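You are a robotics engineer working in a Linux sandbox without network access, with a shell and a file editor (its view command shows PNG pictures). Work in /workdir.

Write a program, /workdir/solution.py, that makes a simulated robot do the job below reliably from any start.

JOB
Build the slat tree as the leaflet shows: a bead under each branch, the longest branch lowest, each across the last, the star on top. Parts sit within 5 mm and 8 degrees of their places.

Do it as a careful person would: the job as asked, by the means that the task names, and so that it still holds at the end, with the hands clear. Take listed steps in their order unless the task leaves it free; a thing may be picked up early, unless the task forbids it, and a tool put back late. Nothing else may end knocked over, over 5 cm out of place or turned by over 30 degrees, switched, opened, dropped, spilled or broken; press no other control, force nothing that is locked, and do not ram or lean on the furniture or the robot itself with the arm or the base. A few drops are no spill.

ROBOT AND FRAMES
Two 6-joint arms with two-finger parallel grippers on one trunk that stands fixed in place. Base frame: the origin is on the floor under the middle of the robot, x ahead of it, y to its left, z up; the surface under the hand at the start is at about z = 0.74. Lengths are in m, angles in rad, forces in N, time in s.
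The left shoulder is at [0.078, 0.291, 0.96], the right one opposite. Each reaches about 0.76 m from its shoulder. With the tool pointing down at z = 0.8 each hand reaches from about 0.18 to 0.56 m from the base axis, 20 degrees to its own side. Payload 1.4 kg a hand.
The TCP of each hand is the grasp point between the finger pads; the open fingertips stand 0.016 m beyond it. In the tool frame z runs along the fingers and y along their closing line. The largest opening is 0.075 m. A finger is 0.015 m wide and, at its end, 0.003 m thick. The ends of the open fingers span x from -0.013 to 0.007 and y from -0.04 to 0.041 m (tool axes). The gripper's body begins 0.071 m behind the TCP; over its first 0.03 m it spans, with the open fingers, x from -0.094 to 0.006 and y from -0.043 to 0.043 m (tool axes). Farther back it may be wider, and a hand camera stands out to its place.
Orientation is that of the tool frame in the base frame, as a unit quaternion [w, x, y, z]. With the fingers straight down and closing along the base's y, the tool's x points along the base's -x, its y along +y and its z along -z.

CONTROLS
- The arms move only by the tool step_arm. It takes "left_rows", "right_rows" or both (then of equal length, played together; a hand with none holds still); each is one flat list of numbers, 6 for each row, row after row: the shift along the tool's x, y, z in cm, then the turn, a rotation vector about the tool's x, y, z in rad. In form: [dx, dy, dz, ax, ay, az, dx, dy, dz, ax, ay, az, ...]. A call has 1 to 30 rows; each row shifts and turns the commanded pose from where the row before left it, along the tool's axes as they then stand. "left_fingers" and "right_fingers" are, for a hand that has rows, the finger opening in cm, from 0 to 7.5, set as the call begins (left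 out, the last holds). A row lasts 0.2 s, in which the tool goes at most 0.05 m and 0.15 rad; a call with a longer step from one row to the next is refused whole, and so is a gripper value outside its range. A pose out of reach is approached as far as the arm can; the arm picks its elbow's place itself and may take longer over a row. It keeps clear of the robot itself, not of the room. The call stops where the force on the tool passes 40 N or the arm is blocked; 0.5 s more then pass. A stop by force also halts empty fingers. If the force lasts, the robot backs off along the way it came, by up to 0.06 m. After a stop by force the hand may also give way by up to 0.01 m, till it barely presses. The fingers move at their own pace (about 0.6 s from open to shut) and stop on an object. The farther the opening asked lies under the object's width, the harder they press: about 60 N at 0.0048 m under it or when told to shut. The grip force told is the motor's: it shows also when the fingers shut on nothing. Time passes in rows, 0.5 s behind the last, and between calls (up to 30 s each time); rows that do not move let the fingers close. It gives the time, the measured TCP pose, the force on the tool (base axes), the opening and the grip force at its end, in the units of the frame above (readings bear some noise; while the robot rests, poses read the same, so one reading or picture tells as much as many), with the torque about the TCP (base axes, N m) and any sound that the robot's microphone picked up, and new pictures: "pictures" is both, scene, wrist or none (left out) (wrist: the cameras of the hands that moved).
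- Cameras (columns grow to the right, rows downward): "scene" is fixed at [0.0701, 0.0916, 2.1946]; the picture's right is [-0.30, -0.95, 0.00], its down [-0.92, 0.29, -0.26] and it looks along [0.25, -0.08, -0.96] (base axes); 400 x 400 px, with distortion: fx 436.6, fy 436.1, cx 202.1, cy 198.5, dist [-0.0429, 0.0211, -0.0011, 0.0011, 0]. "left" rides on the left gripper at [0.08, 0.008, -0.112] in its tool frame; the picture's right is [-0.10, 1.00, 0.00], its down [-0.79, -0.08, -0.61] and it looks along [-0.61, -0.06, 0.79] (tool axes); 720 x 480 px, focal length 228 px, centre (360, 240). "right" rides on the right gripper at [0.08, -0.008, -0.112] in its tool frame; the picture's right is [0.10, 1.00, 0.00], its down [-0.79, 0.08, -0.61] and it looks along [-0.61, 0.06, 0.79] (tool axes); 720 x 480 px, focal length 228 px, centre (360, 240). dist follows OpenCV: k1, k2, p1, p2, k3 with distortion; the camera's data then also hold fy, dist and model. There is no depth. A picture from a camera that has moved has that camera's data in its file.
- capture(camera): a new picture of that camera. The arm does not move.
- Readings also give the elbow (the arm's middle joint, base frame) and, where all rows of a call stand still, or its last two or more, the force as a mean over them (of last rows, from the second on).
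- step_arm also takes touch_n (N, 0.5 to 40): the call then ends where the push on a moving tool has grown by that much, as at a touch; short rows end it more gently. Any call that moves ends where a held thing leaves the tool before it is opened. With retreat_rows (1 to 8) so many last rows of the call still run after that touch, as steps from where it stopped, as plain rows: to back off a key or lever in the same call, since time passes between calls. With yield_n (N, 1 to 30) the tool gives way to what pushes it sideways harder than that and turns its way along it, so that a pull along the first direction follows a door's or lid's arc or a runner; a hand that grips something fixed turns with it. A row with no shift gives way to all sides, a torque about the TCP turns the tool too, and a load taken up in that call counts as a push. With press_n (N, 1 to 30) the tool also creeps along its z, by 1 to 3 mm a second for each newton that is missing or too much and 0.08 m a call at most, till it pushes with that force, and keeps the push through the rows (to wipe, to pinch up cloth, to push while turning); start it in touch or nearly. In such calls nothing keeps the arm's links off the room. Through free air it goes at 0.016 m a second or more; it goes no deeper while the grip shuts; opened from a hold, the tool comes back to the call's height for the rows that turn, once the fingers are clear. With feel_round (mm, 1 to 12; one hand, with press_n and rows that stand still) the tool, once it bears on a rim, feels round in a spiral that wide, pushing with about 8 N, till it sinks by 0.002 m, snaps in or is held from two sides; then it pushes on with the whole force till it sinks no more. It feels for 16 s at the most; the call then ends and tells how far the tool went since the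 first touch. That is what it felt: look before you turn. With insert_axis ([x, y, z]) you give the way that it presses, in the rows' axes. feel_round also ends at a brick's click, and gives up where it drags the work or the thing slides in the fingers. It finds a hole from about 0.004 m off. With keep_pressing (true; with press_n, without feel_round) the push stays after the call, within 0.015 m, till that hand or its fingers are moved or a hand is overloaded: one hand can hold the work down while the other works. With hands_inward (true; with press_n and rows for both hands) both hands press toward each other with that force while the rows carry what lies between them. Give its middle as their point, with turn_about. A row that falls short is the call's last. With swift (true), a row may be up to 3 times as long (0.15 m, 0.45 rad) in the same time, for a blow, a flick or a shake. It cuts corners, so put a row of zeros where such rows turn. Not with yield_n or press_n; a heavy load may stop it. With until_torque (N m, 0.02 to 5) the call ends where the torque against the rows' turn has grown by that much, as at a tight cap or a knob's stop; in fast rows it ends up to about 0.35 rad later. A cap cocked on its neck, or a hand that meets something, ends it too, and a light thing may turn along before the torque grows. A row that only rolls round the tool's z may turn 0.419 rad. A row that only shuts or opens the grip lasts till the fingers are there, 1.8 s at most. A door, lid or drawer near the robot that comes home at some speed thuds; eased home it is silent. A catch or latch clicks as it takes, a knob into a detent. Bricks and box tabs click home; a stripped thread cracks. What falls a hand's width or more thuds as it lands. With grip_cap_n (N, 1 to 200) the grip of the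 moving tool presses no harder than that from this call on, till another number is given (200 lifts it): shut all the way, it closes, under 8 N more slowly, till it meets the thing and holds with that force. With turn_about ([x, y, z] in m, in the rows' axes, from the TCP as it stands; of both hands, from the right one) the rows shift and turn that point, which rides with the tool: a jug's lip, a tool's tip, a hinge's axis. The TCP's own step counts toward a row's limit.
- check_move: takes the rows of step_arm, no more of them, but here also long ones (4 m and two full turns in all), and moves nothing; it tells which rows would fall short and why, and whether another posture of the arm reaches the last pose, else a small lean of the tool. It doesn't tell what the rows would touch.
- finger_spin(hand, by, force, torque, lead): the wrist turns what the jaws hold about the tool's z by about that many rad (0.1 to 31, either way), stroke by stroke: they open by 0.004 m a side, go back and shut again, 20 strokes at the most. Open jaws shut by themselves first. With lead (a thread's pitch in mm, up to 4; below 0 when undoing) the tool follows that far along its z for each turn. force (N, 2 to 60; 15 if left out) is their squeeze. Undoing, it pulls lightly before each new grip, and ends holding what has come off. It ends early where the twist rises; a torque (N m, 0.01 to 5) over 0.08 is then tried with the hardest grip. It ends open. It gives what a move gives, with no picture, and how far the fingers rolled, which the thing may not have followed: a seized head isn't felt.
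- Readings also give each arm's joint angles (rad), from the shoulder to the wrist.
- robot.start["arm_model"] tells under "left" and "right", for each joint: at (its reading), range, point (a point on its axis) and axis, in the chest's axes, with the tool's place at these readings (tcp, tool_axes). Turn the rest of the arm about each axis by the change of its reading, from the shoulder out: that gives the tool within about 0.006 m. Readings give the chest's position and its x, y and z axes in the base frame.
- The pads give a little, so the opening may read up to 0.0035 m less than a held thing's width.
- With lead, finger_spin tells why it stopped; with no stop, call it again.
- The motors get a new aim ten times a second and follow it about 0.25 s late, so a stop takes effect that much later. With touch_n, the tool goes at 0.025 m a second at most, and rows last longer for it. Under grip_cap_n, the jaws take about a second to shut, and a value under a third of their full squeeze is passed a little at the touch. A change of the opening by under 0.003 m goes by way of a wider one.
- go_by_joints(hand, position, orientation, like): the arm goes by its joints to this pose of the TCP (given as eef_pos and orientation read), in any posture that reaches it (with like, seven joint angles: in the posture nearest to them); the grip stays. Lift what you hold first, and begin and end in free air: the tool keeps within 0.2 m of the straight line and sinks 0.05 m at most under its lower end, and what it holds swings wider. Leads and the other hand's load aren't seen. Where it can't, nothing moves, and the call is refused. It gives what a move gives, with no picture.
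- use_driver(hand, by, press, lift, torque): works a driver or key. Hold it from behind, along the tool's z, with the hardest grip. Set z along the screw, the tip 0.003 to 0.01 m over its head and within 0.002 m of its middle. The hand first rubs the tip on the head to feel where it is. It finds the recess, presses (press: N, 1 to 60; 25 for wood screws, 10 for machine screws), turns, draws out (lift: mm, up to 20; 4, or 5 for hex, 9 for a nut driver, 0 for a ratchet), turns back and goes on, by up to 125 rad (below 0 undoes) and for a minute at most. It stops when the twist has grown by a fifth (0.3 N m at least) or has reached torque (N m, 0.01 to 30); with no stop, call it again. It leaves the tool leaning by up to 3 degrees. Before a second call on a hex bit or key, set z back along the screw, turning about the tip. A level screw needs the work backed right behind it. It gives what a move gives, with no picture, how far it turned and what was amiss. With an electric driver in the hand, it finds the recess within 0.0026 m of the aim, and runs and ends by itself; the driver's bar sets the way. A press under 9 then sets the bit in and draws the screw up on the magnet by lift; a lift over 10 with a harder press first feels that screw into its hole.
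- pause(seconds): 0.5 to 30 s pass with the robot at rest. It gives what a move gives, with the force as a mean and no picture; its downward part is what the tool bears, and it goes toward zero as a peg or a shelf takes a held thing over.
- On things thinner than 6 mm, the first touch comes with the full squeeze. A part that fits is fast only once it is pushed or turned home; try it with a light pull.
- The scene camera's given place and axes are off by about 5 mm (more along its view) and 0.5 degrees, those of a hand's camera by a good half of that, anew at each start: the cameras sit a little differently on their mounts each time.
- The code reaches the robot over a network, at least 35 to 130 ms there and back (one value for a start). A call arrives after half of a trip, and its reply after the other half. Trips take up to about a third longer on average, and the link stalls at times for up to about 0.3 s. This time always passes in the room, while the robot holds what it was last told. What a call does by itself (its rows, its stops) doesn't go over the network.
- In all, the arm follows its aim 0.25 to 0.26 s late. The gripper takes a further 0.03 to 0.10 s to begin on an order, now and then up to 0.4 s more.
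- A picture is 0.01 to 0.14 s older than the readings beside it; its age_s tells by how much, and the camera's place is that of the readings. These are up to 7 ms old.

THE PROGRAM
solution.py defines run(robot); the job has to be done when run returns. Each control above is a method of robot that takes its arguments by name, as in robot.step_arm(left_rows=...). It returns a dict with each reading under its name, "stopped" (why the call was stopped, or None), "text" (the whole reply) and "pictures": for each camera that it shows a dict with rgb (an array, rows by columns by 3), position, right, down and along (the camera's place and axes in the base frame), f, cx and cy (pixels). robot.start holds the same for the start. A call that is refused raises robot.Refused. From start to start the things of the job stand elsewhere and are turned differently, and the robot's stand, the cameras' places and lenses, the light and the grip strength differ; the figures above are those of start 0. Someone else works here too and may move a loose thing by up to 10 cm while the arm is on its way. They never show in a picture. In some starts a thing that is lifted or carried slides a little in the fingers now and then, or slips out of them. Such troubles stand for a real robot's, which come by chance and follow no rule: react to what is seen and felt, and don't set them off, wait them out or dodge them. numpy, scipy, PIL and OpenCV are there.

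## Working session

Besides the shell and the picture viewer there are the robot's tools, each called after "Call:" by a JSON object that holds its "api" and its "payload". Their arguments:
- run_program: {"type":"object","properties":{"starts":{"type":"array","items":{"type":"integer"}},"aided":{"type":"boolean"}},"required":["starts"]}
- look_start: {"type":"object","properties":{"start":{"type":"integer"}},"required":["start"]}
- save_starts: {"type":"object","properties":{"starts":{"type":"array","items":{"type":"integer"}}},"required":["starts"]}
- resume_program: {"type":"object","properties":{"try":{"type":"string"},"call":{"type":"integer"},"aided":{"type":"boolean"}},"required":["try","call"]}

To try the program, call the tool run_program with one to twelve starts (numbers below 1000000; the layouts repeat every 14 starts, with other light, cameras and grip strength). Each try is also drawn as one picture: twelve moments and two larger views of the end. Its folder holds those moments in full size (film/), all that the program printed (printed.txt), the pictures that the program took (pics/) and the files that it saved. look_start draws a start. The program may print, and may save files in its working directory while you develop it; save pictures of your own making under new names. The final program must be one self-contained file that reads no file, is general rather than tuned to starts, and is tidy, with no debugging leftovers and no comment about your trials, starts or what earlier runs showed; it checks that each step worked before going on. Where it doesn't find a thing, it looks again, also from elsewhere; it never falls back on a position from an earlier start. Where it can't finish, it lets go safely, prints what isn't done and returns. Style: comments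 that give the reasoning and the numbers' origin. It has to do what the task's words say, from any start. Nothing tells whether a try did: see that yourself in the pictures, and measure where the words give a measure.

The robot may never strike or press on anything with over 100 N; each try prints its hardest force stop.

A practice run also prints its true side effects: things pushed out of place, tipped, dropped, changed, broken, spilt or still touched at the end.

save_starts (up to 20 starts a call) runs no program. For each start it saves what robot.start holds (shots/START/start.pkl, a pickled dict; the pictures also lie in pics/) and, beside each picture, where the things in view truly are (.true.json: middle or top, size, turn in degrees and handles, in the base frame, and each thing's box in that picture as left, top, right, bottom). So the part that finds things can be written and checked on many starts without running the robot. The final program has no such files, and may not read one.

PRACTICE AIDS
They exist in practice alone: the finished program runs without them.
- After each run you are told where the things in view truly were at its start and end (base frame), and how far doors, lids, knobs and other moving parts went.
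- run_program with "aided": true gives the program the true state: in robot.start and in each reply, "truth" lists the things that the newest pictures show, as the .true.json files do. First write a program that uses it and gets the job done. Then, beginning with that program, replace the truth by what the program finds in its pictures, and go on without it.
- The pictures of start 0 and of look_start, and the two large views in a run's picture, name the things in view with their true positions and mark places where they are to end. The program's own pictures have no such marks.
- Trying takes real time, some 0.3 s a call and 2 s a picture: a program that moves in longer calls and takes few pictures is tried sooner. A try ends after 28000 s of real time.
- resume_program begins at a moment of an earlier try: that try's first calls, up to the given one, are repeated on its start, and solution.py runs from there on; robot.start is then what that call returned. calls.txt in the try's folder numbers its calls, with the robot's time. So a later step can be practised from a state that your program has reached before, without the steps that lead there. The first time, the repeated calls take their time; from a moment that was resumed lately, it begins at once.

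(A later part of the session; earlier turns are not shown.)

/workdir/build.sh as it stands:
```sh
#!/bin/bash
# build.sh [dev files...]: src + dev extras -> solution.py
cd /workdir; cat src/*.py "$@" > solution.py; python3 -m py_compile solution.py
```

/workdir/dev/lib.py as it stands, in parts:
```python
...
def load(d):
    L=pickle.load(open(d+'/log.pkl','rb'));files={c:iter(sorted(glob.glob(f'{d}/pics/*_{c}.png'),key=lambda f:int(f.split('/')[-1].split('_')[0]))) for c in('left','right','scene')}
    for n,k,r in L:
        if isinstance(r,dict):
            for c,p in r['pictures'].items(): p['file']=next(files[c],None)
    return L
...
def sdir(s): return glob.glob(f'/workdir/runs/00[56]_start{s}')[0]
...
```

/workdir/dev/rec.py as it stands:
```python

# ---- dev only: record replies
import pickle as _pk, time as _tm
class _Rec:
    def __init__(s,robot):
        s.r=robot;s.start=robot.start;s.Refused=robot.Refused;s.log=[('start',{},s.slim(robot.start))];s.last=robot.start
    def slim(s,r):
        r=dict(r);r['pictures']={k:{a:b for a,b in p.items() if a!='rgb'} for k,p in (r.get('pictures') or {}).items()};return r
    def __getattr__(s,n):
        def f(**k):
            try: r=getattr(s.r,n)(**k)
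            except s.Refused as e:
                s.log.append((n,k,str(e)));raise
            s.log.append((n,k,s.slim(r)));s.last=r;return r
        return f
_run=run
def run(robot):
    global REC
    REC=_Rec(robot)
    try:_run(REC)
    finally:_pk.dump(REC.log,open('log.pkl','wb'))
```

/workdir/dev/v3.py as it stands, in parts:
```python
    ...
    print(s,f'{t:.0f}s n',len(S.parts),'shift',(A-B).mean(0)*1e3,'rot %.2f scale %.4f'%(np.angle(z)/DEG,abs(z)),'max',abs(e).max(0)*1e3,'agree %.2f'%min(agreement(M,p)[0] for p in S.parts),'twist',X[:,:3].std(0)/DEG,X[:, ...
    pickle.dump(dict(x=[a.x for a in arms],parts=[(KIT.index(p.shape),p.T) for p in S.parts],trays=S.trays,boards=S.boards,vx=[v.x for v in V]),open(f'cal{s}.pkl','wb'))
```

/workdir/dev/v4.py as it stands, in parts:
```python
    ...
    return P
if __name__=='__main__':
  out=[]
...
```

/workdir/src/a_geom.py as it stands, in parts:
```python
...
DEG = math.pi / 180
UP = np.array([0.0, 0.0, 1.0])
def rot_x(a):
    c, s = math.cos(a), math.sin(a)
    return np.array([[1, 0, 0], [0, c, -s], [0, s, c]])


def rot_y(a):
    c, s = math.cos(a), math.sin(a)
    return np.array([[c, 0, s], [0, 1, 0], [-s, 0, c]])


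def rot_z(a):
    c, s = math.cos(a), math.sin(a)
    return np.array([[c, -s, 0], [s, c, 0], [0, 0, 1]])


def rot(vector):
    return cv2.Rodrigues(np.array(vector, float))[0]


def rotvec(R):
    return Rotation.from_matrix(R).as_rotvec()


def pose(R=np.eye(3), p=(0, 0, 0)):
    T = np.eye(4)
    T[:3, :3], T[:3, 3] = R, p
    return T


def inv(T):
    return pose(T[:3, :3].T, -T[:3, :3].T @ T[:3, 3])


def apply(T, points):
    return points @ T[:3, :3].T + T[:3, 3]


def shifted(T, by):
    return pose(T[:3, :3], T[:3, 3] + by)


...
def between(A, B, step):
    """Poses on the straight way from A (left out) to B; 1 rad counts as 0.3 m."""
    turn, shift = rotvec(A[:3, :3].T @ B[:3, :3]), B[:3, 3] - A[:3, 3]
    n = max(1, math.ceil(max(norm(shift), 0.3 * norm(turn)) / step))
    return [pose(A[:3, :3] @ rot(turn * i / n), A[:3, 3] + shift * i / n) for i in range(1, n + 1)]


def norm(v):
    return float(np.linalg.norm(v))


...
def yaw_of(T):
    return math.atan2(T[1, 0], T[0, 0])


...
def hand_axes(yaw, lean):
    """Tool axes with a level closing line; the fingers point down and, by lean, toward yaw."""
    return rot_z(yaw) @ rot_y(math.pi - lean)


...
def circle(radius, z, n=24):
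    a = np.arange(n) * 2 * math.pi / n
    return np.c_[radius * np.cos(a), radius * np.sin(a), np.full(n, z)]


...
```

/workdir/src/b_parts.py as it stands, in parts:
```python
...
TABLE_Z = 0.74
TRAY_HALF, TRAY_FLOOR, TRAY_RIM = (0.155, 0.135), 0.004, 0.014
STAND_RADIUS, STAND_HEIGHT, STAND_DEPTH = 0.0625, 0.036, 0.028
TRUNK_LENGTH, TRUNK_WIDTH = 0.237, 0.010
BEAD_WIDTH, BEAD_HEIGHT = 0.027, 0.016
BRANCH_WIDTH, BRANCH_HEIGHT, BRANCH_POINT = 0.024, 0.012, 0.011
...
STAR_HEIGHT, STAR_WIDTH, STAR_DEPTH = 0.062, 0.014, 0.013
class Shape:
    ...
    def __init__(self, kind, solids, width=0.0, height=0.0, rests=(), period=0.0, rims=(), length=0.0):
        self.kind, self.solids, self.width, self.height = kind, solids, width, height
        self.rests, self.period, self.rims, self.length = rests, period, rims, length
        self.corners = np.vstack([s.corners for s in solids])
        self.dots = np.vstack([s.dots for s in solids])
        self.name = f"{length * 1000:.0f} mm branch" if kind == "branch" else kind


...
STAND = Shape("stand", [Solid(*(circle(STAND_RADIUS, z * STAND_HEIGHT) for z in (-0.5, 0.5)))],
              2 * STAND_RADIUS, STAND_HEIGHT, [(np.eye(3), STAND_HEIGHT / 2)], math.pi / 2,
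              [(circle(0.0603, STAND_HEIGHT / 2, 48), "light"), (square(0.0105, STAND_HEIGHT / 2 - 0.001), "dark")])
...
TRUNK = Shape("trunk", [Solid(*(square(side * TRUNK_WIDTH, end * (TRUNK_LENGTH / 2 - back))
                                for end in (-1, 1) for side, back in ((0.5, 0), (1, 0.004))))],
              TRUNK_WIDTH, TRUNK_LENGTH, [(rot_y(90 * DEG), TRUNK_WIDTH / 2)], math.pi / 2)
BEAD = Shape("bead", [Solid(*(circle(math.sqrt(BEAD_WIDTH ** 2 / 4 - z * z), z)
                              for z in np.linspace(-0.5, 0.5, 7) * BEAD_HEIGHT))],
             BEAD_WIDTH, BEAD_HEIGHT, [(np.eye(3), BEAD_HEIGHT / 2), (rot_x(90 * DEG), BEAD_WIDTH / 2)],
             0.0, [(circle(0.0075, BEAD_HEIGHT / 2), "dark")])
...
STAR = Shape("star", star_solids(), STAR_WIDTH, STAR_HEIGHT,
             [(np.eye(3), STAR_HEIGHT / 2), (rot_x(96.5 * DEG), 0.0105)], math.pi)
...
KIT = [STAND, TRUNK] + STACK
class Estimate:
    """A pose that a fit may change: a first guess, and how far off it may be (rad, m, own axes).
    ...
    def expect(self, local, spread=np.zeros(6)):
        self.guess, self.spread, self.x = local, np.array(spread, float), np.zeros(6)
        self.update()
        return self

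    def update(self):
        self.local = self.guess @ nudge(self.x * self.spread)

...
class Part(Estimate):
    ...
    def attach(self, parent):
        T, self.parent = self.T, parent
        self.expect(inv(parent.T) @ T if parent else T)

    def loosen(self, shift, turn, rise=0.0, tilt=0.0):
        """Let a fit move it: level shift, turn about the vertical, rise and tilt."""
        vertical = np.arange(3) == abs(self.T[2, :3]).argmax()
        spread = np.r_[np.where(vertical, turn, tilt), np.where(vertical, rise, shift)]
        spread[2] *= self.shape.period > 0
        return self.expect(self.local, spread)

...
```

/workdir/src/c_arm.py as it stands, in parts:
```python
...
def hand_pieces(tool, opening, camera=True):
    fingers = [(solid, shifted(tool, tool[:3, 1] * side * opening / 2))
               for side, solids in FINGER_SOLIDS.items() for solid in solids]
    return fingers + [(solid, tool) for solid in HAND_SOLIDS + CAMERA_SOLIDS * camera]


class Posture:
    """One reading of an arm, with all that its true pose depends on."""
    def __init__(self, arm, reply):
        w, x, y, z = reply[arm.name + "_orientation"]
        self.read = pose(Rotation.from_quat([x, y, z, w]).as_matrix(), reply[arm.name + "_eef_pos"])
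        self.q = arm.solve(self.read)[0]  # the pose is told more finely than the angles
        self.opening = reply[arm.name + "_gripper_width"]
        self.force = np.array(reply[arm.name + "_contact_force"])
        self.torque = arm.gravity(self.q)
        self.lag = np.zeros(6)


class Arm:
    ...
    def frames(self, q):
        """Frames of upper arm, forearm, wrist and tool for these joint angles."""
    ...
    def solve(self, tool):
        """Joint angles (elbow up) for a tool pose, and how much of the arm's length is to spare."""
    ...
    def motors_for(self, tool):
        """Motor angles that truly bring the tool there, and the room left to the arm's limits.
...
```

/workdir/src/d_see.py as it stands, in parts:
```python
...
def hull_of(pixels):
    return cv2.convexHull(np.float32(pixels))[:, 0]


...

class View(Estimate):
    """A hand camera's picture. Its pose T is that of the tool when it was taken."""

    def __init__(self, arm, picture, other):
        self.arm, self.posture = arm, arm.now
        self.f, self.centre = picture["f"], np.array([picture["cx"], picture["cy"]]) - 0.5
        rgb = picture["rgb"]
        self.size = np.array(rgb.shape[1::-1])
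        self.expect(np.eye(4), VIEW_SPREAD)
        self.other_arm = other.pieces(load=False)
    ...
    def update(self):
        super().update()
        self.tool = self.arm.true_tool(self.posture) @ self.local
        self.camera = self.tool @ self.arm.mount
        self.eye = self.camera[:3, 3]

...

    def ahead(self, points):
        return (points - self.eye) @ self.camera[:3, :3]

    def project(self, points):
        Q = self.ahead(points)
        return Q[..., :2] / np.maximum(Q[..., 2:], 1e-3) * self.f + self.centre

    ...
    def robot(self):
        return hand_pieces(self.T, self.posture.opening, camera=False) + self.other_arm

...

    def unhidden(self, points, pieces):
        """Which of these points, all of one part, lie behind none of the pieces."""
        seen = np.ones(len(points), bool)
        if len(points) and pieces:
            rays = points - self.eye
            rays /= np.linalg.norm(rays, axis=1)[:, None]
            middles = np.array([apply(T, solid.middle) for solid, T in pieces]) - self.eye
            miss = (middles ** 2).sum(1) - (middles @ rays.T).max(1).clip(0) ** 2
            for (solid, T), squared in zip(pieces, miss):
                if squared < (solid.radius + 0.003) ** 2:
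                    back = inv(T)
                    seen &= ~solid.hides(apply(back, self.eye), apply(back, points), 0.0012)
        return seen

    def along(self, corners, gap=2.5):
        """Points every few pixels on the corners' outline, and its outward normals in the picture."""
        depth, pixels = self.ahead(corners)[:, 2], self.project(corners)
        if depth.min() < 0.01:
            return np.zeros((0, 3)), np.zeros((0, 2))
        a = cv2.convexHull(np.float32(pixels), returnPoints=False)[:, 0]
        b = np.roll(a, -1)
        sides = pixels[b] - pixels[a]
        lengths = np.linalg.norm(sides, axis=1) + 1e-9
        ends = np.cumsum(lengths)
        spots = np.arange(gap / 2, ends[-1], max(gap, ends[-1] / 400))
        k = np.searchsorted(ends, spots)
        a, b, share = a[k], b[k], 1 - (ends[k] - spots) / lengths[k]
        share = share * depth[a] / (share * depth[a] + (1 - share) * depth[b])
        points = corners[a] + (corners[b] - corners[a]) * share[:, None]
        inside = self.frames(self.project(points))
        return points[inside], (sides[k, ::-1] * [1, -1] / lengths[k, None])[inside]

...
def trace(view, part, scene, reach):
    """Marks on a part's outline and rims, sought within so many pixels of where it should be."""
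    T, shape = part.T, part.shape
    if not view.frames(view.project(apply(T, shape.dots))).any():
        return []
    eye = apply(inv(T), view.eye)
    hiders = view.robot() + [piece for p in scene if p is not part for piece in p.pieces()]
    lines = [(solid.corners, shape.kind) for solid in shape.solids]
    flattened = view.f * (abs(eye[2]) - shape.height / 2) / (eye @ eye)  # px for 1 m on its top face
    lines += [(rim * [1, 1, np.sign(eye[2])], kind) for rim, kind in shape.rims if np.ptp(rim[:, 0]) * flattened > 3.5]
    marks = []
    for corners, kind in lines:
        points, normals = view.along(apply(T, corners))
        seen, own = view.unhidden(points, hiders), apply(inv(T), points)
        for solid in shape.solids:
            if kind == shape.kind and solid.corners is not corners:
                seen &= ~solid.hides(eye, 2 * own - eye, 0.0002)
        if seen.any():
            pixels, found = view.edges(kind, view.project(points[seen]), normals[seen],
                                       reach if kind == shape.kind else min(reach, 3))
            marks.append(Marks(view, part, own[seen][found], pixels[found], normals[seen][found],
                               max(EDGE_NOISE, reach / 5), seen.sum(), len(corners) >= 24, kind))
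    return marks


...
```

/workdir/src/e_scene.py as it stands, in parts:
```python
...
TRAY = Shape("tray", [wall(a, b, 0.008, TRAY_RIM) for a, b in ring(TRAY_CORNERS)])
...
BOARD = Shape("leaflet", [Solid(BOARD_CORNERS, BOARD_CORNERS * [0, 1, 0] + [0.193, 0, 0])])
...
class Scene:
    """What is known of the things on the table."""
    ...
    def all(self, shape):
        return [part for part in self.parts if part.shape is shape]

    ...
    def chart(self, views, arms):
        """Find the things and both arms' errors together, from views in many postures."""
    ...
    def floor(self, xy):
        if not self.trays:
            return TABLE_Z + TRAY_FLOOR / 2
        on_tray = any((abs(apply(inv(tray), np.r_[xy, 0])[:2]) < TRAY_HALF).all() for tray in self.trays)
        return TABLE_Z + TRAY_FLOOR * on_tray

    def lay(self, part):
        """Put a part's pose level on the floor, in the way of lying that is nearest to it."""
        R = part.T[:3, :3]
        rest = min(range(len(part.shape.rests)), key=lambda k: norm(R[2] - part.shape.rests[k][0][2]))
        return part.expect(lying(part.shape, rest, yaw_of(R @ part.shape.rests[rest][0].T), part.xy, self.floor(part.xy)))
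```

```bash
cd /workdir; sed -i 's/arm.solve(self.read)\[0\]  # the pose is told more finely than the angles/arm.solve(self.read)[0]/' src/c_arm.py
cat > src/f_move.py <<'E'
# ---------------------------------------------------------------- moving

FRICTION_LAG = np.array([1.5, 4, 4, 12, 8, 10]) / 1000  # rad by which each joint trails its aim
ROW_SHIFT, ROW_TURN = 0.04, 0.12  # four fifths of what a row may go
SHUT, OPEN = 0.0, 0.075
# Hand poses (x, y, z, yaw toward the middle, lean) that show the whole table and turn every
# joint widely. They stay over the tallest loose part and short of the leaflet.
SURVEY = ((0.30, 0.17, 0.98, 0, 0), (0.37, 0.25, 0.99, 0, 10), (0.29, 0.42, 0.97, 0, 0),
          (0.47, 0.45, 1.00, 20, 20), (0.48, 0.30, 0.97, 70, 5), (0.45, 0.14, 1.00, 80, 40),
          (0.50, 0.15, 1.00, 0, 40), (0.45, 0.14, 0.88, 35, 30), (0.50, 0.33, 0.90, 0, 20),
          (0.36, 0.42, 0.91, -70, 15), (0.26, 0.28, 0.95, 80, 0))


class Mishap(Exception):
    """A step did not work; it is taken up anew after a fresh look."""


class Room:
    """The obstacles about an arm."""

    def __init__(self, things, pieces=()):
        pieces = [piece for thing in things for piece in thing.pieces()] + list(pieces)
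        self.solids = [(solid, inv(T), apply(T, solid.dots)) for solid, T in pieces]
        self.low = np.array([dots.min(0) for _, _, dots in self.solids])
        self.high = np.array([dots.max(0) for _, _, dots in self.solids])

    def clearance(self, pieces, enough=0.02, stop=0.0):
        """The pieces' least distance from the obstacles, as far as it lies between stop and enough."""
        least = enough
        for solid, T in pieces:
            dots = apply(T, solid.dots)
            gaps = np.maximum(self.low - dots.max(0), dots.min(0) - self.high).max(1)
            for k in np.flatnonzero(gaps < least):
                other, back, its_dots = self.solids[k]
                least = min(least, other.clearance(apply(back, dots)), solid.clearance(apply(inv(T), its_dots)))
                if least < stop:
                    return least
        return least

    def clear(self, pieces, margin):
        return self.clearance(pieces, margin, margin) >= margin


def lowest(pieces):
    return min((solid.corners @ T[2, :3]).min() + T[2, 3] for solid, T in pieces)


def joint_line(a, b):
    """Postures from a (left out) to b, the hand going about 12 mm from one to the next."""
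    return list(np.linspace(a, b, 2 + int(norm((b - a) * [0.55, 0.45, 0.4, 0.25, 0.2, 0.12]) / 0.012))[1:])


def route(arm, goal, room):
    """Postures along a free way to the goal: straight if it can be, else by the best of random detours."""
    def free(a, b):
        way = joint_line(a, b)
        for q in way[2::5] + way:
            # Away from its ends, the way keeps 25 mm from everything.
            margin = min(0.025, *(gap + 0.05 * norm(q - end) for end, gap in ends))
            pieces = arm.pieces(q)
            if lowest(pieces) < TABLE_Z + TRAY_FLOOR + margin or not room.clear(pieces, margin):
                return False
        return True

    start = arm.now.q
    ends = [(q, min(room.clearance(arm.pieces(q), stop=-1), lowest(arm.pieces(q)) - TABLE_Z - TRAY_FLOOR) - 0.003)
            for q in (start, goal)]
    if free(start, goal):
        return joint_line(start, goal)
    random, onward, back = np.random.default_rng(0), [start], [goal]
    for spread in np.linspace(0.03, 0.6, 250):
        via = start + (goal - start) * random.uniform() + spread * (random.normal(size=6) - [0, 1, 0, 0, 0, 0])
        via = via.clip(arm.limits[:, 0] + 0.05, arm.limits[:, 1] - 0.05)
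        if norm(arm.solve(arm.frames(via)[-1])[0] - via) > 1e-3 or arm.solve(arm.frames(via)[-1])[1] < 0.01:
            continue
        if free(start, via):
            onward.append(via)
            pairs = [(via, b) for b in back]
        elif free(via, goal):
            back.append(via)
            pairs = [(a, via) for a in onward[1:]]
        else:
            continue
        for a, b in pairs:
            if free(a, b):
                return joint_line(start, a) + joint_line(a, b) + joint_line(b, goal)
    raise Mishap(f"the {arm.name} arm has no free way")


class Rig:
    """Moves both arms by their true, calibrated poses, and takes their pictures."""

    def __init__(self, robot):
        self.robot, self.scene = robot, Scene()
        self.arms = [Arm(name, robot.start) for name in ("left", "right")]

    def other(self, arm):
        return self.arms[arm is self.arms[0]]

    def read(self, reply):
        for arm in self.arms:
            arm.now = Posture(arm, reply)
            if arm.aim_known:
                arm.now.lag = arm.solve(arm.aim)[0] - arm.now.q

    def play(self, ways, fingers=None, **options):
        """One call through these postures for each arm. Each joint is aimed ahead by its friction."""
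        for arm, way in ways.items():
            rows, last = [], arm.now.q
            for q in way:
                arm.heading, last = np.clip(arm.heading + (q - last) / (FRICTION_LAG / 2 + 0.001), -1, 1), q
                aim = arm.frames(q + FRICTION_LAG * arm.heading)[-1]
                step, arm.aim = inv(arm.aim) @ aim, aim
                rows += np.r_[100 * step[:3, 3], rotvec(step[:3, :3])].tolist()
            options[arm.name + "_rows"] = rows or [0.0] * 18
            if fingers is not None:
                options[arm.name + "_fingers"] = 100 * min(fingers, OPEN)
        reply = self.robot.step_arm(**options)
        if reply["stopped"]:
            for arm in ways:
                arm.aim, arm.aim_known = Posture(arm, reply).read, False
        self.read(reply)
        if reply["stopped"]:
            raise Mishap(reply["stopped"])

    def grip(self, arm, opening, force=200):
        self.play({arm: []}, opening, grip_cap_n=force)

    def follow(self, ways, pace=1.0, fingers=None):
        """Go along finely spaced postures, starting and ending gently."""
        courses = {}
        for arm, way in ways.items():
            way = np.array([arm.now.q, *way])
            tools = [arm.frames(q)[-1] for q in way]
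            rows = [max(norm(B[:3, 3] - A[:3, 3]) / ROW_SHIFT, norm(B[:3, :3] - A[:3, :3]) / 2 ** 0.5 / ROW_TURN) + 1e-9
                    for A, B in zip(tools, tools[1:])]
            courses[arm] = way, np.r_[0, np.cumsum(rows)] / pace
        longest = max(rows[-1] for _, rows in courses.values())
        calls = math.ceil(longest / 26)
        count = math.ceil(longest / calls) + min(4, math.ceil(2 * longest))
        speeds = np.minimum(np.minimum(np.arange(count) + 1, np.arange(count)[::-1] + 0.5), 4)
        for call in range(calls):
            shares = (call + np.cumsum(speeds) / speeds.sum()) / calls
            self.play({arm: np.array([np.interp(shares * rows[-1], rows, joint) for joint in way.T]).T
                       for arm, (way, rows) in courses.items()}, fingers)

    def glide(self, arm, *tools, pace=0.25):
        """Move the tool along straight lines through these poses."""
        way = [arm.motors_for(T) for A, B in zip((arm.tool, *tools), tools) for T in between(A, B, 0.005)]
        if min(room for _, room in way) < 0:
            raise Mishap(f"a pose is out of the {arm.name} arm's reach")
        self.follow({arm: [q for q, _ in way]}, pace)

    def settle(self, arm, tool, point=np.zeros(3), within=0.001):
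        """Take up what friction leaves, till a point that rides with the tool is in its place."""
        goal, extra = arm.motors_for(tool)[0], np.zeros(6)
        for _ in range(5):
            miss = norm(apply(arm.tool, point) - apply(tool, point))
            LOG('settle', round(miss * 1e3, 1))
            if miss < within:
                break
            short = goal - arm.motors_for(arm.tool)[0]
            extra = np.clip(extra + 0.6 * short * (short * arm.heading > 0), -0.01, 0.01)
            self.play({arm: [goal + extra] * 2})
        return norm(apply(arm.tool, point) - apply(tool, point))

    def room(self, arm, *left_out, alone=False):
        things = [t for t in self.scene.things if t not in left_out and all(t is not a.held for a in self.arms)]
        return Room(things, () if alone else self.other(arm).pieces())

    def travel(self, arm, tool, fingers=None):
        """Go to a pose through free air, round whatever is in the way."""
        if not arm.aim_known:  # after a stop, only a move to a stated pose tells what is commanded
            x, y, z, w = Rotation.from_matrix(arm.now.read[:3, :3]).as_quat()
            reply = self.robot.go_by_joints(hand=arm.name, position=arm.now.read[:3, 3].tolist(),
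                                            orientation=[w, x, y, z], like=np.insert(arm.now.q, 2, 0).tolist())
            arm.aim, arm.aim_known = arm.now.read, True
            self.read(reply)
        way = route(arm, arm.motors_for(tool)[0], self.room(arm))
        self.follow({arm: way}, 0.7 if arm.held else 1.0, fingers)

    def rest(self, arm):
        self.travel(arm, pose(hand_axes(0, 15 * DEG), [0.3, 0.42 * arm.side, 0.98]))

    def make_way(self, arm, tools):
        """Send the other arm to its rest if it is near these poses."""
        room = Room([], self.other(arm).pieces())
        if not all(room.clear(arm.pieces(arm.motors_for(T)[0]), 0.04) for T in tools):
            self.rest(self.other(arm))

    def look(self, arm):
        reply = self.robot.capture(camera=arm.name)
        self.read(reply)
        view = View(arm, reply["pictures"][arm.name], self.other(arm))
        if arm.held:
            arm.held.parent = view
        return view

    def viewpoints(self, arm, points, hiders, room, distance, slope):
        """Free hand poses that show the points, nearest to that distance and downward slope first."""
        target, options = points.mean(0), []
        for yaw, farther, steeper, up in product(np.arange(-180, 180, 20) * DEG, (0, 0.05, 0.12, 0.2),
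                                                 np.array([0, -12, 15]) * DEG, np.array([15, 32, 48]) * DEG):
            # "up" is the target's angle from the fingers' direction; the fingertips are at 30 degrees.
            R = hand_axes(yaw, math.pi / 2 - slope - steeper - up)
            eye = target - (distance + farther) * (rot_z(yaw) @ rot_y(slope + steeper))[:, 0]
            tool = pose(R, eye - R @ arm.mount[:3, 3])
            q, spare = arm.motors_for(tool)
            if spare > 0.08:
                options.append((8 * farther + 2 * abs(steeper) + 0.3 * norm(q - arm.now.q), q, tool, eye))
        for _, q, tool, eye in sorted(options, key=lambda option: option[0]):
            hand = hand_pieces(tool, OPEN)
            if (lowest(hand) > TABLE_Z + 0.03 and unhidden(eye, points, hiders + hand[:-2]).mean() > 0.8
                    and room.clear(arm.pieces(q) + hand, 0.03)):
                yield tool

    def survey(self):
        views = [View(arm, self.robot.start["pictures"][arm.name], self.other(arm)) for arm in self.arms]
        for n, (x, y, z, yaw, lean) in enumerate(SURVEY):
            goals = {arm: pose(hand_axes(-arm.side * yaw * DEG, lean * DEG), [x, arm.side * y, z]) for arm in self.arms}
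            # Open and nearly shut fingers hide different parts of the table.
            self.follow({arm: joint_line(arm.now.q, arm.motors_for(T)[0]) for arm, T in goals.items()},
                        fingers=OPEN if n % 3 == 1 else 0.01)
            views += [self.look(arm) for arm in self.arms]
        self.scene.chart(views, self.arms)


E
python3 - <<'E'
s=open('/workdir/src/d_see.py').read()
i=s.index('    def unhidden(');j=s.index('    def along(')
body=s[i:j];s=s[:i]+s[j:]
body=''.join(l[4:] if l.strip() else l for l in body.splitlines(True)).replace('(self, points','(eye, points').replace('self.eye','eye').replace('Which of these points, all of one part, lie behind none of the pieces.','Which of these points lie behind none of the pieces.')
s=s.replace('class View(',body+'\nclass View(').replace('view.unhidden(points','unhidden(view.eye, points')
open('/workdir/src/d_see.py','w').write(s)
E
python3 - <<'E'
import pickle
L=pickle.load(open('/workdir/runs/003_start0/log.pkl','rb'));print(type(L[1]),list(L[1]['r'].keys()))
E
grep -n capture dev/e[12].py
```

```text
<class 'dict'> ['stopped', 'text', 't', 'left_eef_pos', 'left_orientation', 'left_contact_force', 'left_mean force', 'left_moment', 'left_gripper_width', 'left_grip_force', 'left_joint angles', 'left_elbow', 'right_eef_pos', 'right_orientation', 'right_contact_force', 'right_mean force', 'right_moment', 'right_gripper_width', 'right_grip_force', 'right_joint angles', 'right_elbow', "left joints allow a turn about the tool's z of", "right joints allow a turn about the tool's z of", 'chest position', 'chest axes', 'truth', 'pictures']
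```

```bash
cd /workdir; cat > src/g_plan.py <<'E'
# ---------------------------------------------------------------- planning

PAD = np.array([-0.002, 0, 0.008])  # the middle of the pads' last 15 mm, in tool axes
FLOOR_GAP = 0.0018  # under the fingertips at a grip
LIFT = 0.016  # straight up from the table: clears a tray's rim
HOVER = 0.008  # between a part and the tip or hole that it is lined up with
LEANS = np.array([-30, -15, 0, 15, 28, 36, 42, 47, 52]) * DEG


def pinches(shape, T):
    """Where two fingers can hold a part: middle, closing line (its own axes) and width."""
    x, y, z = np.eye(3)
    if shape is BEAD:
        level = math.atan2(T[2, 0], -T[2, 1])
        turns = np.arange(0, 180, 15) * DEG if abs(T[2, 2]) > 0.97 else [level]
        return [(0 * z, rot_z(turn) @ x, BEAD_WIDTH) for turn in turns]
    if shape is STAR:  # on its faces, or on its two side points
        return [(0.004 * z, y, STAR_WIDTH), (0.011 * z, x, 0.055)]
    if shape is TRUNK:
        return [(along * z, line, TRUNK_WIDTH) for along in np.linspace(-0.04, 0.04, 5) for line in (x, y)]
    # Held 28 mm from its hole, a branch keeps the trunk clear of the gripper's body.
    end = shape.length / 2 - BRANCH_POINT - 0.006
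    return [(side * along * x, y, BRANCH_WIDTH) for along in {min(end, 0.028), min(end, 0.05)} for side in (-1, 1)]


def symmetries(shape):
    """The turns that leave a part looking the same."""
    flips = [np.eye(3)] if shape is STAR else [np.eye(3), rot_x(math.pi)]
    return [pose(rot_z(turn) @ flip) for flip in flips for turn in np.arange(0, 6.28, shape.period or 15 * DEG)]


def raised(T, by):
    return shifted(T, by * UP)


def backed(tool, by):
    return shifted(tool, -by * tool[:3, 2])


def lean_of(tool):
    return math.atan2(-tool[2, 0], -tool[2, 2])


def strain(arm, *tools):
    """A cost that grows as these poses near the arm's limits; infinite beyond them."""
    cost = 0
    for tool in tools:
        room = arm.motors_for(tool)[1]
        if room < 0.025:
            return math.inf
        cost = max(cost, 0.08 / room)
    return cost


class Grip:
    """A way for an arm to hold a part; local is the part's pose in tool axes."""

    def __init__(self, arm, shape, local, width, cost):
        self.arm, self.shape, self.local, self.width, self.cost = arm, shape, local, width, cost

    def tool(self, T):
        return T @ inv(self.local)

    def approach(self, T):
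        """The tool's poses on its way to the part, the grip last."""
        tool = self.tool(T)
        return [backed(raised(tool, LIFT), 0.04 if self.shape is STAR else 0.025), raised(tool, LIFT), tool]

    def opening(self, T, room):
        """The widest opening with which the hand gets at the part past its neighbours, or None."""
        way = self.approach(T)
        if strain(self.arm, *way) < math.inf and room.clear(self.arm.pieces(self.arm.motors_for(way[-1])[0])[:3], 0.015):
            for spare in (0.022, 0.014, 0.009):
                opening = min(self.width + spare, OPEN)
                hands = [hand_pieces(tool, opening) for tool in way[::-1]]
                if not all(room.clear(hand[6:], 0.006) for hand in hands):
                    break
                if all(room.clear(hand[:6], margin) for hand, margin in zip(hands, (0.002, 0.002, 0.006))):
                    return opening
        return None


def grips(arms, shape, T, floor):
    """All grips on a part at this pose that are in reach and keep the hand off the floor."""
    found = []
    for (middle, line, width), sign in product(pinches(shape, T), (-1, 1)):
        across = sign * T[:3, :3] @ line
        if abs(across[2]) > 0.5:
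            continue
        level = rot_z(math.atan2(-across[0], across[1])) @ rot_x(math.asin(across[2]))
        for lean in LEANS:
            R = level @ hand_axes(0, lean)
            tool = pose(R, apply(T, middle) - R @ PAD)
            hand = hand_pieces(tool, width + 0.01)
            rise = max(0, floor + FLOOR_GAP - lowest(hand[:6]))
            if rise < 0.008 and lowest(hand[6:]) + rise > TABLE_Z + TRAY_FLOOR + 0.004:
                tool = raised(tool, rise)
                found += [Grip(arm, shape, inv(tool) @ T, width, strain(arm, tool) + 10 * norm(middle) + 10 * width)
                          for arm in arms]
    return [grip for grip in found if grip.cost < math.inf]


class Seat:
    """A part's place in the tree: its poses there, and how far it slides along the trunk to get there."""

    def __init__(self, base, shape, height, slide, turns):
        self.base, self.shape, self.slide = base, shape, slide
        self.locals = [pose(rot_z(turn), height * UP) @ S for turn in turns for S in symmetries(shape)]

    def pose(self, local, above=0.0):
        return self.base.T @ raised(local, above)

    def options(self, grip):
        """The poses in which this grip reaches the seat, each with its cost."""
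        for local in self.locals:
            tools = [grip.tool(self.pose(local, above)) for above in (self.slide + HOVER + 0.012, 0)]
            if tools[0][2, 2] < 0.3 and lean_of(tools[0]) > 0:
                cost = strain(grip.arm, *tools, backed(tools[1], 0.045))
                if cost < 1.2:  # leaves some degrees for lining up
                    yield cost, local

    def drop(self, grip, local, room):
        """How far above the seat the hand has to let go; infinite where it can't be done at all."""
        reached = math.inf
        for above in np.linspace(self.slide + HOVER, 0, 2 + int(self.slide / 0.012)):
            tool = grip.tool(self.pose(local, above))
            links = grip.arm.pieces(grip.arm.motors_for(tool)[0])[:3]
            hand = hand_pieces(tool, grip.width + 0.012)
            if not (room.clear(hand[:6], 0.0005) and room.clear(hand[6:] + links, 0.004) and lowest(hand) > TABLE_Z + 0.01
                    and room.clear(hand_pieces(backed(tool, 0.045), grip.width + 0.012), 0.004)):
                break
            reached = above
        loose = self.shape not in (TRUNK, STAR)
        return reached if reached <= loose * max(self.slide - 0.025, 0) else math.inf


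def plan_mount(rig, part, T, seat, held=None):
    """The cheapest (grip, seat pose) that takes the part from pose T into the tree, or None."""
    room = rig.room(None, part, alone=True)
    options = [(grip.cost + cost + abs(lean_of(grip.tool(seat.pose(local))) - 45 * DEG), grip, local)
               for grip in ([held] if held else grips(rig.arms, part.shape, T, rig.scene.floor(T[:2, 3])))
               for cost, local in seat.options(grip)]
    openings, best, least = {held: OPEN}, None, math.inf
    for cost, grip, local in sorted(options, key=lambda option: option[0])[:600]:
        if cost > least - 0.3:
            break
        if grip not in openings:
            openings[grip] = grip.opening(T, room)
        if openings[grip]:
            cost += 40 * max(0, grip.width + 0.02 - openings[grip])
            if cost < least - 0.3:
                cost += 3 * seat.drop(grip, local, room)
                if cost < least:
                    best, least = (grip, local), cost
    return best


E
cat > src/h_build.py <<'E'
# ---------------------------------------------------------------- building

class Builder(Rig):
    def __init__(self, robot):
        super().__init__(robot)
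        self.tree = []  # the stand and what is mounted on it, from below

    def seat(self):
        """Where the next part of the leaflet goes."""
        shape, stand = KIT[len(self.tree)], self.tree[0]
        if shape is TRUNK:
            return Seat(stand, shape, (STAND_HEIGHT + TRUNK_LENGTH) / 2 - STAND_DEPTH, STAND_DEPTH, [0])
        trunk, stack = self.tree[1], self.tree[2:]
        foot = STAND_HEIGHT / 2 - trunk.local[2, 3] + sum(part.shape.height for part in stack)
        if shape is STAR:
            foot = max(foot, TRUNK_LENGTH / 2 - STAR_DEPTH)
        turns = [round(yaw_of(part.local) / TRUNK.period) * TRUNK.period for part in stack if part.shape is not BEAD]
        if shape is STAR:
            turns = turns[:1]
        elif shape is not BEAD:
            turns = [turns[-1] + math.pi / 2] if turns else [0, math.pi / 2]
        else:
            turns = [0]
        return Seat(trunk, shape, foot + shape.height / 2, TRUNK_LENGTH / 2 - foot, turns)

    def see_held(self, arm):
        part, view = arm.held, self.look(arm)
        marks = match([view], [part], [], [part.loosen(0.004, 0.1, 0.003, 0.1)], (10, 6, 3, 2, 2))
        SHOW('held', [view], [part], marks)
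        if agreement(marks, part)[0] < 0.4:
            raise Mishap(f"the {part.shape.name} is not in the fingers as it should be")

    def take(self, part, grip):
        arm = grip.arm
        opening = grip.opening(part.T, self.room(arm, part, alone=True))
        self.make_way(arm, grip.approach(part.T))
        self.travel(arm, grip.approach(part.T)[0], opening)
        view = self.look(arm)
        marks = match([view], [part], self.scene.things, [part.loosen(0.003, 0.05, 0.0008)], (6, 3, 2))
        SHOW('before', [view], [part], marks)
        if agreement(marks, part)[0] < 0.4:
            raise Mishap(f"the {part.shape.name} is no longer there")
        _, over, tool = grip.approach(part.T)
        self.glide(arm, over, tool)
        self.settle(arm, tool, PAD)
        self.grip(arm, SHUT)
        LOG('width', arm.now.opening, grip.width)
        if abs(arm.now.opening - grip.width + 0.001) > 0.004:
            raise Mishap(f"the fingers missed the {part.shape.name}")
        arm.held = part
        part.attach(Estimate().expect(arm.tool))
        self.glide(arm, *grip.approach(part.T)[1::-1])
        self.see_held(arm)
        LOG('in hand moved', (part.local[:3, 3] - grip.local[:3, 3]) * 1e3, rotvec(part.local[:3, :3] @ grip.local[:3, :3].T) / DEG)
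        grip.local = part.local

    def see_tree(self, arm, part):
        views = [self.look(arm), self.look(self.other(arm))]
        stand = self.scene.lay(self.tree[0]).loosen(0.004, 0.05, 0.0007, 0.003)
        free = [views[1], stand, part.loosen(0.003, 0.05, 0.003, 0.08)]
        free += [trunk.loosen(0.002, 0.02, 0.0003, 0.015) for trunk in self.tree[1:2]]
        free += [p.loosen(0.0005, 0.02, 0.0003, 0.01) for p in self.tree[2:]]
        marks = match(views, self.tree + [part], self.scene.things, free, (8, 4, 2, 2))
        SHOW('tree', views, self.tree[:2] + [part], marks)
        return marks

    def mount(self, part, grip, seat, local):
        arm, watcher = grip.arm, self.other(grip.arm)
        drop = seat.drop(grip, local, self.room(arm, alone=True))
        LOG('drop', drop)
        drop = min(drop, 0.1) if drop < 1 else 0
        way = [grip.tool(seat.pose(local, above)) for above in (seat.slide + HOVER + 0.012, seat.slide + HOVER, drop)]
        way.append(backed(way[-1], 0.045))
        mouth = seat.pose(local, seat.slide - part.shape.height / 2)[:3, 3]
        points = mouth + np.outer(np.linspace(0, 0.06, 7) if part.shape is TRUNK else np.linspace(-0.008, 0.006, 7), UP)
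        swept = [piece for tool in way for piece in arm.pieces(arm.motors_for(tool)[0])]
        hiders = hand_pieces(way[1], grip.width) + [piece for f in self.scene.fixtures for piece in f.pieces()]
        room = Room([t for t in self.scene.things if t is not part], swept + arm.pieces())
        for tool in self.viewpoints(watcher, points, hiders, room, 0.22, 25 * DEG):
            if abs(tool[:3, 1] @ way[1][:3, 1]) < 0.8:
                self.travel(watcher, tool, OPEN)
                break
        else:
            raise Mishap("no watch")
        self.travel(arm, way[0])
        self.glide(arm, way[1])
        for _ in range(4):
            self.see_tree(arm, part)
            grip.local = part.local
            goal = seat.pose(local, seat.slide + HOVER)
            low = -np.sign(goal[2, 2]) * part.shape.height / 2 * UP
            miss, turn = apply(goal, low) - apply(part.T, low), rotvec(goal[:3, :3] @ part.T[:3, :3].T)
            LOG('miss', miss * 1e3, turn / DEG)
            if norm(miss[:2]) < 0.0013 and norm(turn) < 2 * DEG:
                break
            self.glide(arm, grip.tool(goal))
            self.settle(arm, grip.tool(goal), apply(part.local, low), 0.0008)
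        engaged = max(seat.slide - 0.012, 0)
        self.glide(arm, grip.tool(seat.pose(local, engaged)), pace=0.08)
        self.see_tree(arm, part)
        LOG('engaged', (inv(seat.pose(local, engaged)) @ part.T)[:3, 3] * 1e3, arm.now.force)
        tool = grip.tool(seat.pose(local, drop))
        self.glide(arm, tool, pace=0.2)
        LOG('down', (arm.tool - tool)[:3, 3] * 1e3, arm.now.force)
        if part.shape in (TRUNK, STAR):
            for push in (0.004, 0.008, 0.012, 0.003):
                self.glide(arm, raised(tool, -push))
                LOG('push', (arm.tool - tool)[:3, 3] * 1e3, arm.now.force)
        self.see_tree(arm, part)
        self.grip(arm, grip.width + 0.012)
        arm.held = None
        self.glide(arm, backed(arm.tool, 0.045))
        part.parent = seat.base
        part.expect(pose(rot_z(yaw_of(local)), local[:3, 3]))
        self.see_tree(arm, part)
        LOG('seated', (part.local - local)[:3, 3] * 1e3)
        self.tree.append(part)

    def build(self):
        self.survey()
        self.tree = self.scene.all(STAND)
        while len(self.tree) < len(KIT):
            seat = self.seat()
            for part in self.scene.all(seat.shape):
                plan = part not in self.tree and plan_mount(self, part, part.T, seat)
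                if plan:
                    break
            else:
                raise Mishap("no plan")
            LOG('plan', part.shape.name, plan[0].arm.name, lean_of(plan[0].tool(part.T)) / DEG)
            self.take(part, plan[0])
            self.mount(part, plan[0], seat, plan[1])


def run(robot):
    Builder(robot).build()
E
cat > dev/dbg.py <<'E'

# ---- dev only: logging
import time as _t
np.set_printoptions(precision=2,suppress=True,linewidth=190)
_LF=open('log.txt','w');_N=[0];_T0=_t.process_time()
def LOG(*a):
    a=[round(float(x),4) if isinstance(x,(float,np.floating)) else x for x in a]
    print(f'[{len(REC.log)-1} {_t.process_time()-_T0:.0f}s]',*a,file=_LF,flush=True)
_KN={'tree bead':'bead','tree branch':'branch','log slice stand':'stand','square tree trunk':'trunk','tree top star':'star'}
def SHOW(tag,views,parts,marks):
    out=[]
    for p in parts:
        a,n=agreement(marks,p);s=f'{p.shape.kind} {a:.2f}/{n}'
        c=[q for q in REC.last.get('truth',[]) if _KN.get(q['name'])==p.shape.kind]
        if c:
            q=min(c,key=lambda q:norm(q['centre']-p.T[:3,3]));s+=f" d{((p.T[:3,3]-q['centre'])*1e3).round(1)} tilt {math.acos(min(1,abs(p.T[2,2])))/DEG:.1f}/{q['tilt']} yaw {yaw_of(p.T)/DEG:.1f}/{q['yaw']:.0f} z{q['centre'][2]}"
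        out.append(s)
    LOG(tag,' | '.join(out));ims=[]
    for v in views[:2]:
        m=v.maps;g=m[...,0];im=np.dstack([g*np.exp(-m[...,2]),g,g*np.exp(m[...,1])]).clip(0,255).astype(np.uint8)
        o=np.int32(np.clip(v.project(parts[-1].T[:3,3])-[130,170],0,[460,220]));im=cv2.resize(im[o[1]:o[1]+260,o[0]:o[0]+260],None,fx=2,fy=2,interpolation=cv2.INTER_CUBIC)
        for p in parts:
            for so,T in p.pieces():
                P=apply(T,so.corners)
                if v.ahead(P)[:,2].min()>.01: cv2.polylines(im,[np.int32(((hull_of(v.project(P))-o+.5)*2-.5)*8)],True,(255,0,255),1,cv2.LINE_AA,3)
        for k in marks:
            if k.view is v:
                for u in k.pixels: cv2.circle(im,tuple(int(x) for x in (u-o+.5)*2),0,(255,255,0),-1)
        ims.append(im[::-1,::-1])
    cv2.imwrite(f'show_{len(REC.log)-1:04d}_{tag}.jpg',np.hstack(ims),[1,85])
E
cat > dev/fake.py <<'E'
"""Planning dry run: perfect robot, no pictures."""
from lib import *
class Fake:
    class Refused(Exception):pass
    def __init__(s,st):
        s.start=st;s.arms={n:Arm(n,st) for n in('left','right')};s.w={n:.075 for n in s.arms};s.n=0;s.rows=0;s.hold=None
    def reply(s):
        r={'stopped':None}
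        for n,a in s.arms.items():
            x,y,z,w=Rotation.from_matrix(a.aim[:3,:3]).as_quat();T=a.frames(a.solve(a.aim)[0]-FRICTION_LAG*s.rig.arms[n=='right'].heading)[-1];x,y,z,w=Rotation.from_matrix(T[:3,:3]).as_quat()
            r.update({n+'_orientation':[w,x,y,z],n+'_eef_pos':T[:3,3],n+'_gripper_width':s.w[n],n+'_contact_force':[0,0,0]})
        return r
    def step_arm(s,**k):
        s.n+=1
        for n,a in s.arms.items():
            R=np.reshape(k.get(n+'_rows',[]),(-1,6));assert len(R)<=30;s.rows+=len(R)
            for row in R:
                assert norm(row[:3])<=5 and norm(row[3:])<=.15,row;a.aim=a.aim@pose(rot(row[3:]),row[:3]/100)
            if n+'_fingers' in k:s.w[n]=k[n+'_fingers']/100 or s.hold
        return s.reply()
    def go_by_joints(s,**k):return s.reply()
    def capture(s,**k):s.n+=1;return s.reply()
class Dry(Builder):
    def survey(s):
        c=pickle.load(open(f'/workdir/dev/cal{s.layout}.pkl','rb'))
        for a,x in zip(s.arms,c['x']):a.x=x;a.update()
        S=s.scene;S.parts=[Part(KIT[k],T) for k,T in c['parts']];S.trays=c['trays'];S.fixtures+=[Part(TRAY,T) for T in S.trays]+[Part(BOARD,T) for T in c['boards']]
    def look(s,arm):
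        v=Estimate().expect(arm.tool);s.robot.n+=1
        if arm.held:arm.held.parent=v
        return v
    def take(s,part,grip):
        s.robot.hold=grip.width;return super().take(part,grip)
match=lambda *a:[]
agreement=lambda *a:(1,100)
SHOW=lambda *a:0
def LOG(*a):
    if a[0] in('plan','drop'):print(*[round(float(x),3) if isinstance(x,float) else x for x in a[1:]],end='; ' if a[0]=='drop' else ' ',flush=True)
if __name__=='__main__':
  for s in map(int,sys.argv[1:]):
    R=Fake(load(sdir(s))[0][2]);B=Dry(R);R.rig=B;B.layout=s;t=time.time();print(s,end=': ')
    try:B.build()
    except Mishap as e:print('FAIL',e,KIT[len(B.tree)].name,end=' ')
    print('calls',R.n,'rows',R.rows,f'{time.time()-t:.0f}s')
E
sed -i 's/boards=S.boards/boards=[f.T for f in S.fixtures if f.shape is BOARD]/' dev/v3.py
cd dev; (python3 fake.py 0 1 2 3 4 5 6 > o1.txt 2>&1 & python3 fake.py 7 8 9 10 11 12 13 > o2.txt 2>&1; wait); cat o1.txt o2.txt | sed 's/ mm branch//g; s/right/R/g; s/left/L/g; s/\.0\b//g'
```

```text
0: plan trunk R -15.000000000000002
Traceback (most recent call last):
  File "/workdir/dev/fake.py", line 42, in <module>
    try:B.build()
        ~~~~~~~^^
  File "/workdir/src/h_build.py", line 131, in build
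    self.take(part, plan[0])
    ~~~~~~~~~^^^^^^^^^^^^^^^
  File "/workdir/dev/fake.py", line 33, in take
    s.robot.hold=grip.width;return super().take(part,grip)
                                   ~~~~~~~~~~~~^^^^^^^^^^^
  File "/workdir/src/h_build.py", line 39, in take
    marks = match([view], [part], self.scene.things, [part.loosen(0.003, 0.05, 0.0008)], (6, 3, 2))
  File "/workdir/src/d_see.py", line 274, in match
    marks = [m for view in views for part in parts for m in trace(view, part, scene, reach)]
                                                            ~~~~~^^^^^^^^^^^^^^^^^^^^^^^^^^
  File "/workdir/src/d_see.py", line 235, in trace
    if not view.frames(view.project(apply(T, shape.dots))).any():
           ^^^^^^^^^^^
AttributeError: 'Estimate' object has no attribute 'frames'
7: plan trunk R -15.000000000000002
Traceback (most recent call last):
  File "/workdir/dev/fake.py", line 42, in <module>
    try:B.build()
        ~~~~~~~^^
  File "/workdir/src/h_build.py", line 131, in build
    self.take(part, plan[0])
    ~~~~~~~~~^^^^^^^^^^^^^^^
  File "/workdir/dev/fake.py", line 33, in take
    s.robot.hold=grip.width;return super().take(part,grip)
                                   ~~~~~~~~~~~~^^^^^^^^^^^
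  File "/workdir/src/h_build.py", line 39, in take
    marks = match([view], [part], self.scene.things, [part.loosen(0.003, 0.05, 0.0008)], (6, 3, 2))
  File "/workdir/src/d_see.py", line 274, in match
    marks = [m for view in views for part in parts for m in trace(view, part, scene, reach)]
                                                            ~~~~~^^^^^^^^^^^^^^^^^^^^^^^^^^
  File "/workdir/src/d_see.py", line 235, in trace
    if not view.frames(view.project(apply(T, shape.dots))).any():
           ^^^^^^^^^^^
AttributeError: 'Estimate' object has no attribute 'frames'
```

```bash
cd /workdir/dev; sed -i "s/^if __name__=='__main__':/import lib;lib.match,lib.agreement,lib.SHOW,lib.LOG=match,agreement,SHOW,LOG\nif __name__=='__main__':/" fake.py
cat > dry.sh <<'E'
cd /workdir/dev; (python3 fake.py 0 1 2 3 4 5 6 > o1.txt 2>&1 & python3 fake.py 7 8 9 10 11 12 13 > o2.txt 2>&1; wait); cat o1.txt o2.txt | sed 's/ mm branch//g; s/right/R/g; s/left/L/g; s/\.0\b//g; s/bead/o/g' | grep -v '^ *[~^]*$' | cut -c1-420
E
bash dry.sh
```

```text
0: trunk R -15 0; o L 47 0.096; 180 L 47 0.106; o L 47 FAIL the L arm has no free way o calls 69 rows 389 6s
1: trunk R -15 0; o R 47 0.096; 180 L 42 0.106; o L 47 FAIL the L arm has no free way o calls 68 rows 360 4s
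2: trunk R -30 0; o L 47 0.096; 180 R 47 0; o L 47 0.071; 158 L 47 0.086; o R 47 0.037; FAIL the L arm has no free way o calls 120 rows 749 11s
3: trunk R -15 0; o L 47 0.096; FAIL the R arm has no free way o calls 31 rows 160 5s
4: trunk R -15 0; o R 47 0.096; FAIL no plan 180 calls 47 rows 248 1s
5: trunk R 0 0; o R 47 0.096; 180 L 47 0.106; o L 47 FAIL the L arm has no free way o calls 68 rows 394 5s
6: trunk R -30 0; o R 47 0.096; 180 L 47 0.106; o L 47 FAIL the L arm has no free way o calls 70 rows 414 5s
7: trunk R -15 0; o R 47 0.096; 180 R 47 0.059; FAIL the R arm has no free way 180 calls 55 rows 315 3s
8: trunk R 0 0; o L 47 0.096; FAIL no plan 180 calls 47 rows 277 3s
9: trunk R -15 0; o R 47 0.096; 180 L 47 0; o L 47 0.071; 158 R 52 0; FAIL the R arm has no free way 158 calls 99 rows 601 6s
10: FAIL no plan trunk calls 0 rows 0 0s
11: trunk R -15 0; o L 47 0.096; 180 R 28 0.118; o R 47 0.071; 158 R 52 0; o R 47 0.037; 136 R 47 0.048; FAIL the R arm has no free way 136 calls 142 rows 933 11s
12: trunk R 0 0; o R 52 0.084; 180 L 47 0; o L 47 0.071; FAIL no plan 158 calls 90 rows 500 3s
13: trunk R -15 0; o L 47 0.096; 180 L 47 0.106; o L 47 FAIL the L arm has no free way o calls 68 rows 379 5s
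```

```bash
cd /workdir; python3 - <<'E'
s=open('src/g_plan.py').read()
s=s.replace('''        for local in self.locals:
            tools''','''        if self.shape.kind == "branch" and grip.local[2, 3] < PAD[2]:
            return  # the trunk would come up between the fingers
        for local in self.locals:
            tools''')
open('src/g_plan.py','w').write(s)
E
./build.sh dev/dbg.py dev/rec.py; bash dev/dry.sh
```

```text
0: trunk R -15 0; o L 47 0.096; 180 R 52 0; FAIL the R arm has no free way 180 calls 56 rows 337 4s
1: trunk R -15 0; o R 47 0.096; 180 L 42 0; o L 47 0.071; FAIL no plan 158 calls 90 rows 514 4s
2: trunk R -30 0; o L 47 0.096; 180 R 47 0; o L 47 0.071; 158 L 42 0; o R 47 0.037; FAIL no plan 136 calls 136 rows 858 9s
3: trunk R -15 0; o L 47 0.096; FAIL the R arm has no free way o calls 31 rows 160 5s
4: trunk R -15 0; o R 47 0.096; FAIL no plan 180 calls 47 rows 248 1s
5: trunk R 0 0; o R 47 0.096; 180 L 42 0; o L 47 0.071; FAIL no plan 158 calls 90 rows 536 4s
6: trunk R -30 0; o R 47 0.096; 180 L 42 0; o L 47 0.071; FAIL no plan 158 calls 91 rows 546 3s
7: trunk R -15 0; o R 47 0.096; 180 R 47 0.059; FAIL the R arm has no free way 180 calls 55 rows 315 3s
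8: trunk R 0 0; o L 47 0.096; FAIL no plan 180 calls 47 rows 277 3s
9: trunk R -15 0; o R 47 0.096; 180 L 47 0; o L 47 0.071; 158 R 52 0; FAIL the R arm has no free way 158 calls 99 rows 601 6s
10: FAIL no plan trunk calls 0 rows 0 0s
11: trunk R -15 0; o L 47 0.096; FAIL no plan 180 calls 47 rows 288 4s
12: trunk R 0 0; o R 52 0.084; 180 L 47 0; o L 47 0.071; FAIL no plan 158 calls 90 rows 500 3s
13: trunk R -15 0; o L 47 0.096; 180 L 42 0; o L 47 0.071; 158 L 47 0; o R 47 0.037; 136 L 36 0.024; o L 47 0.012; FAIL no plan 114 calls 175 rows 1037 7s
```

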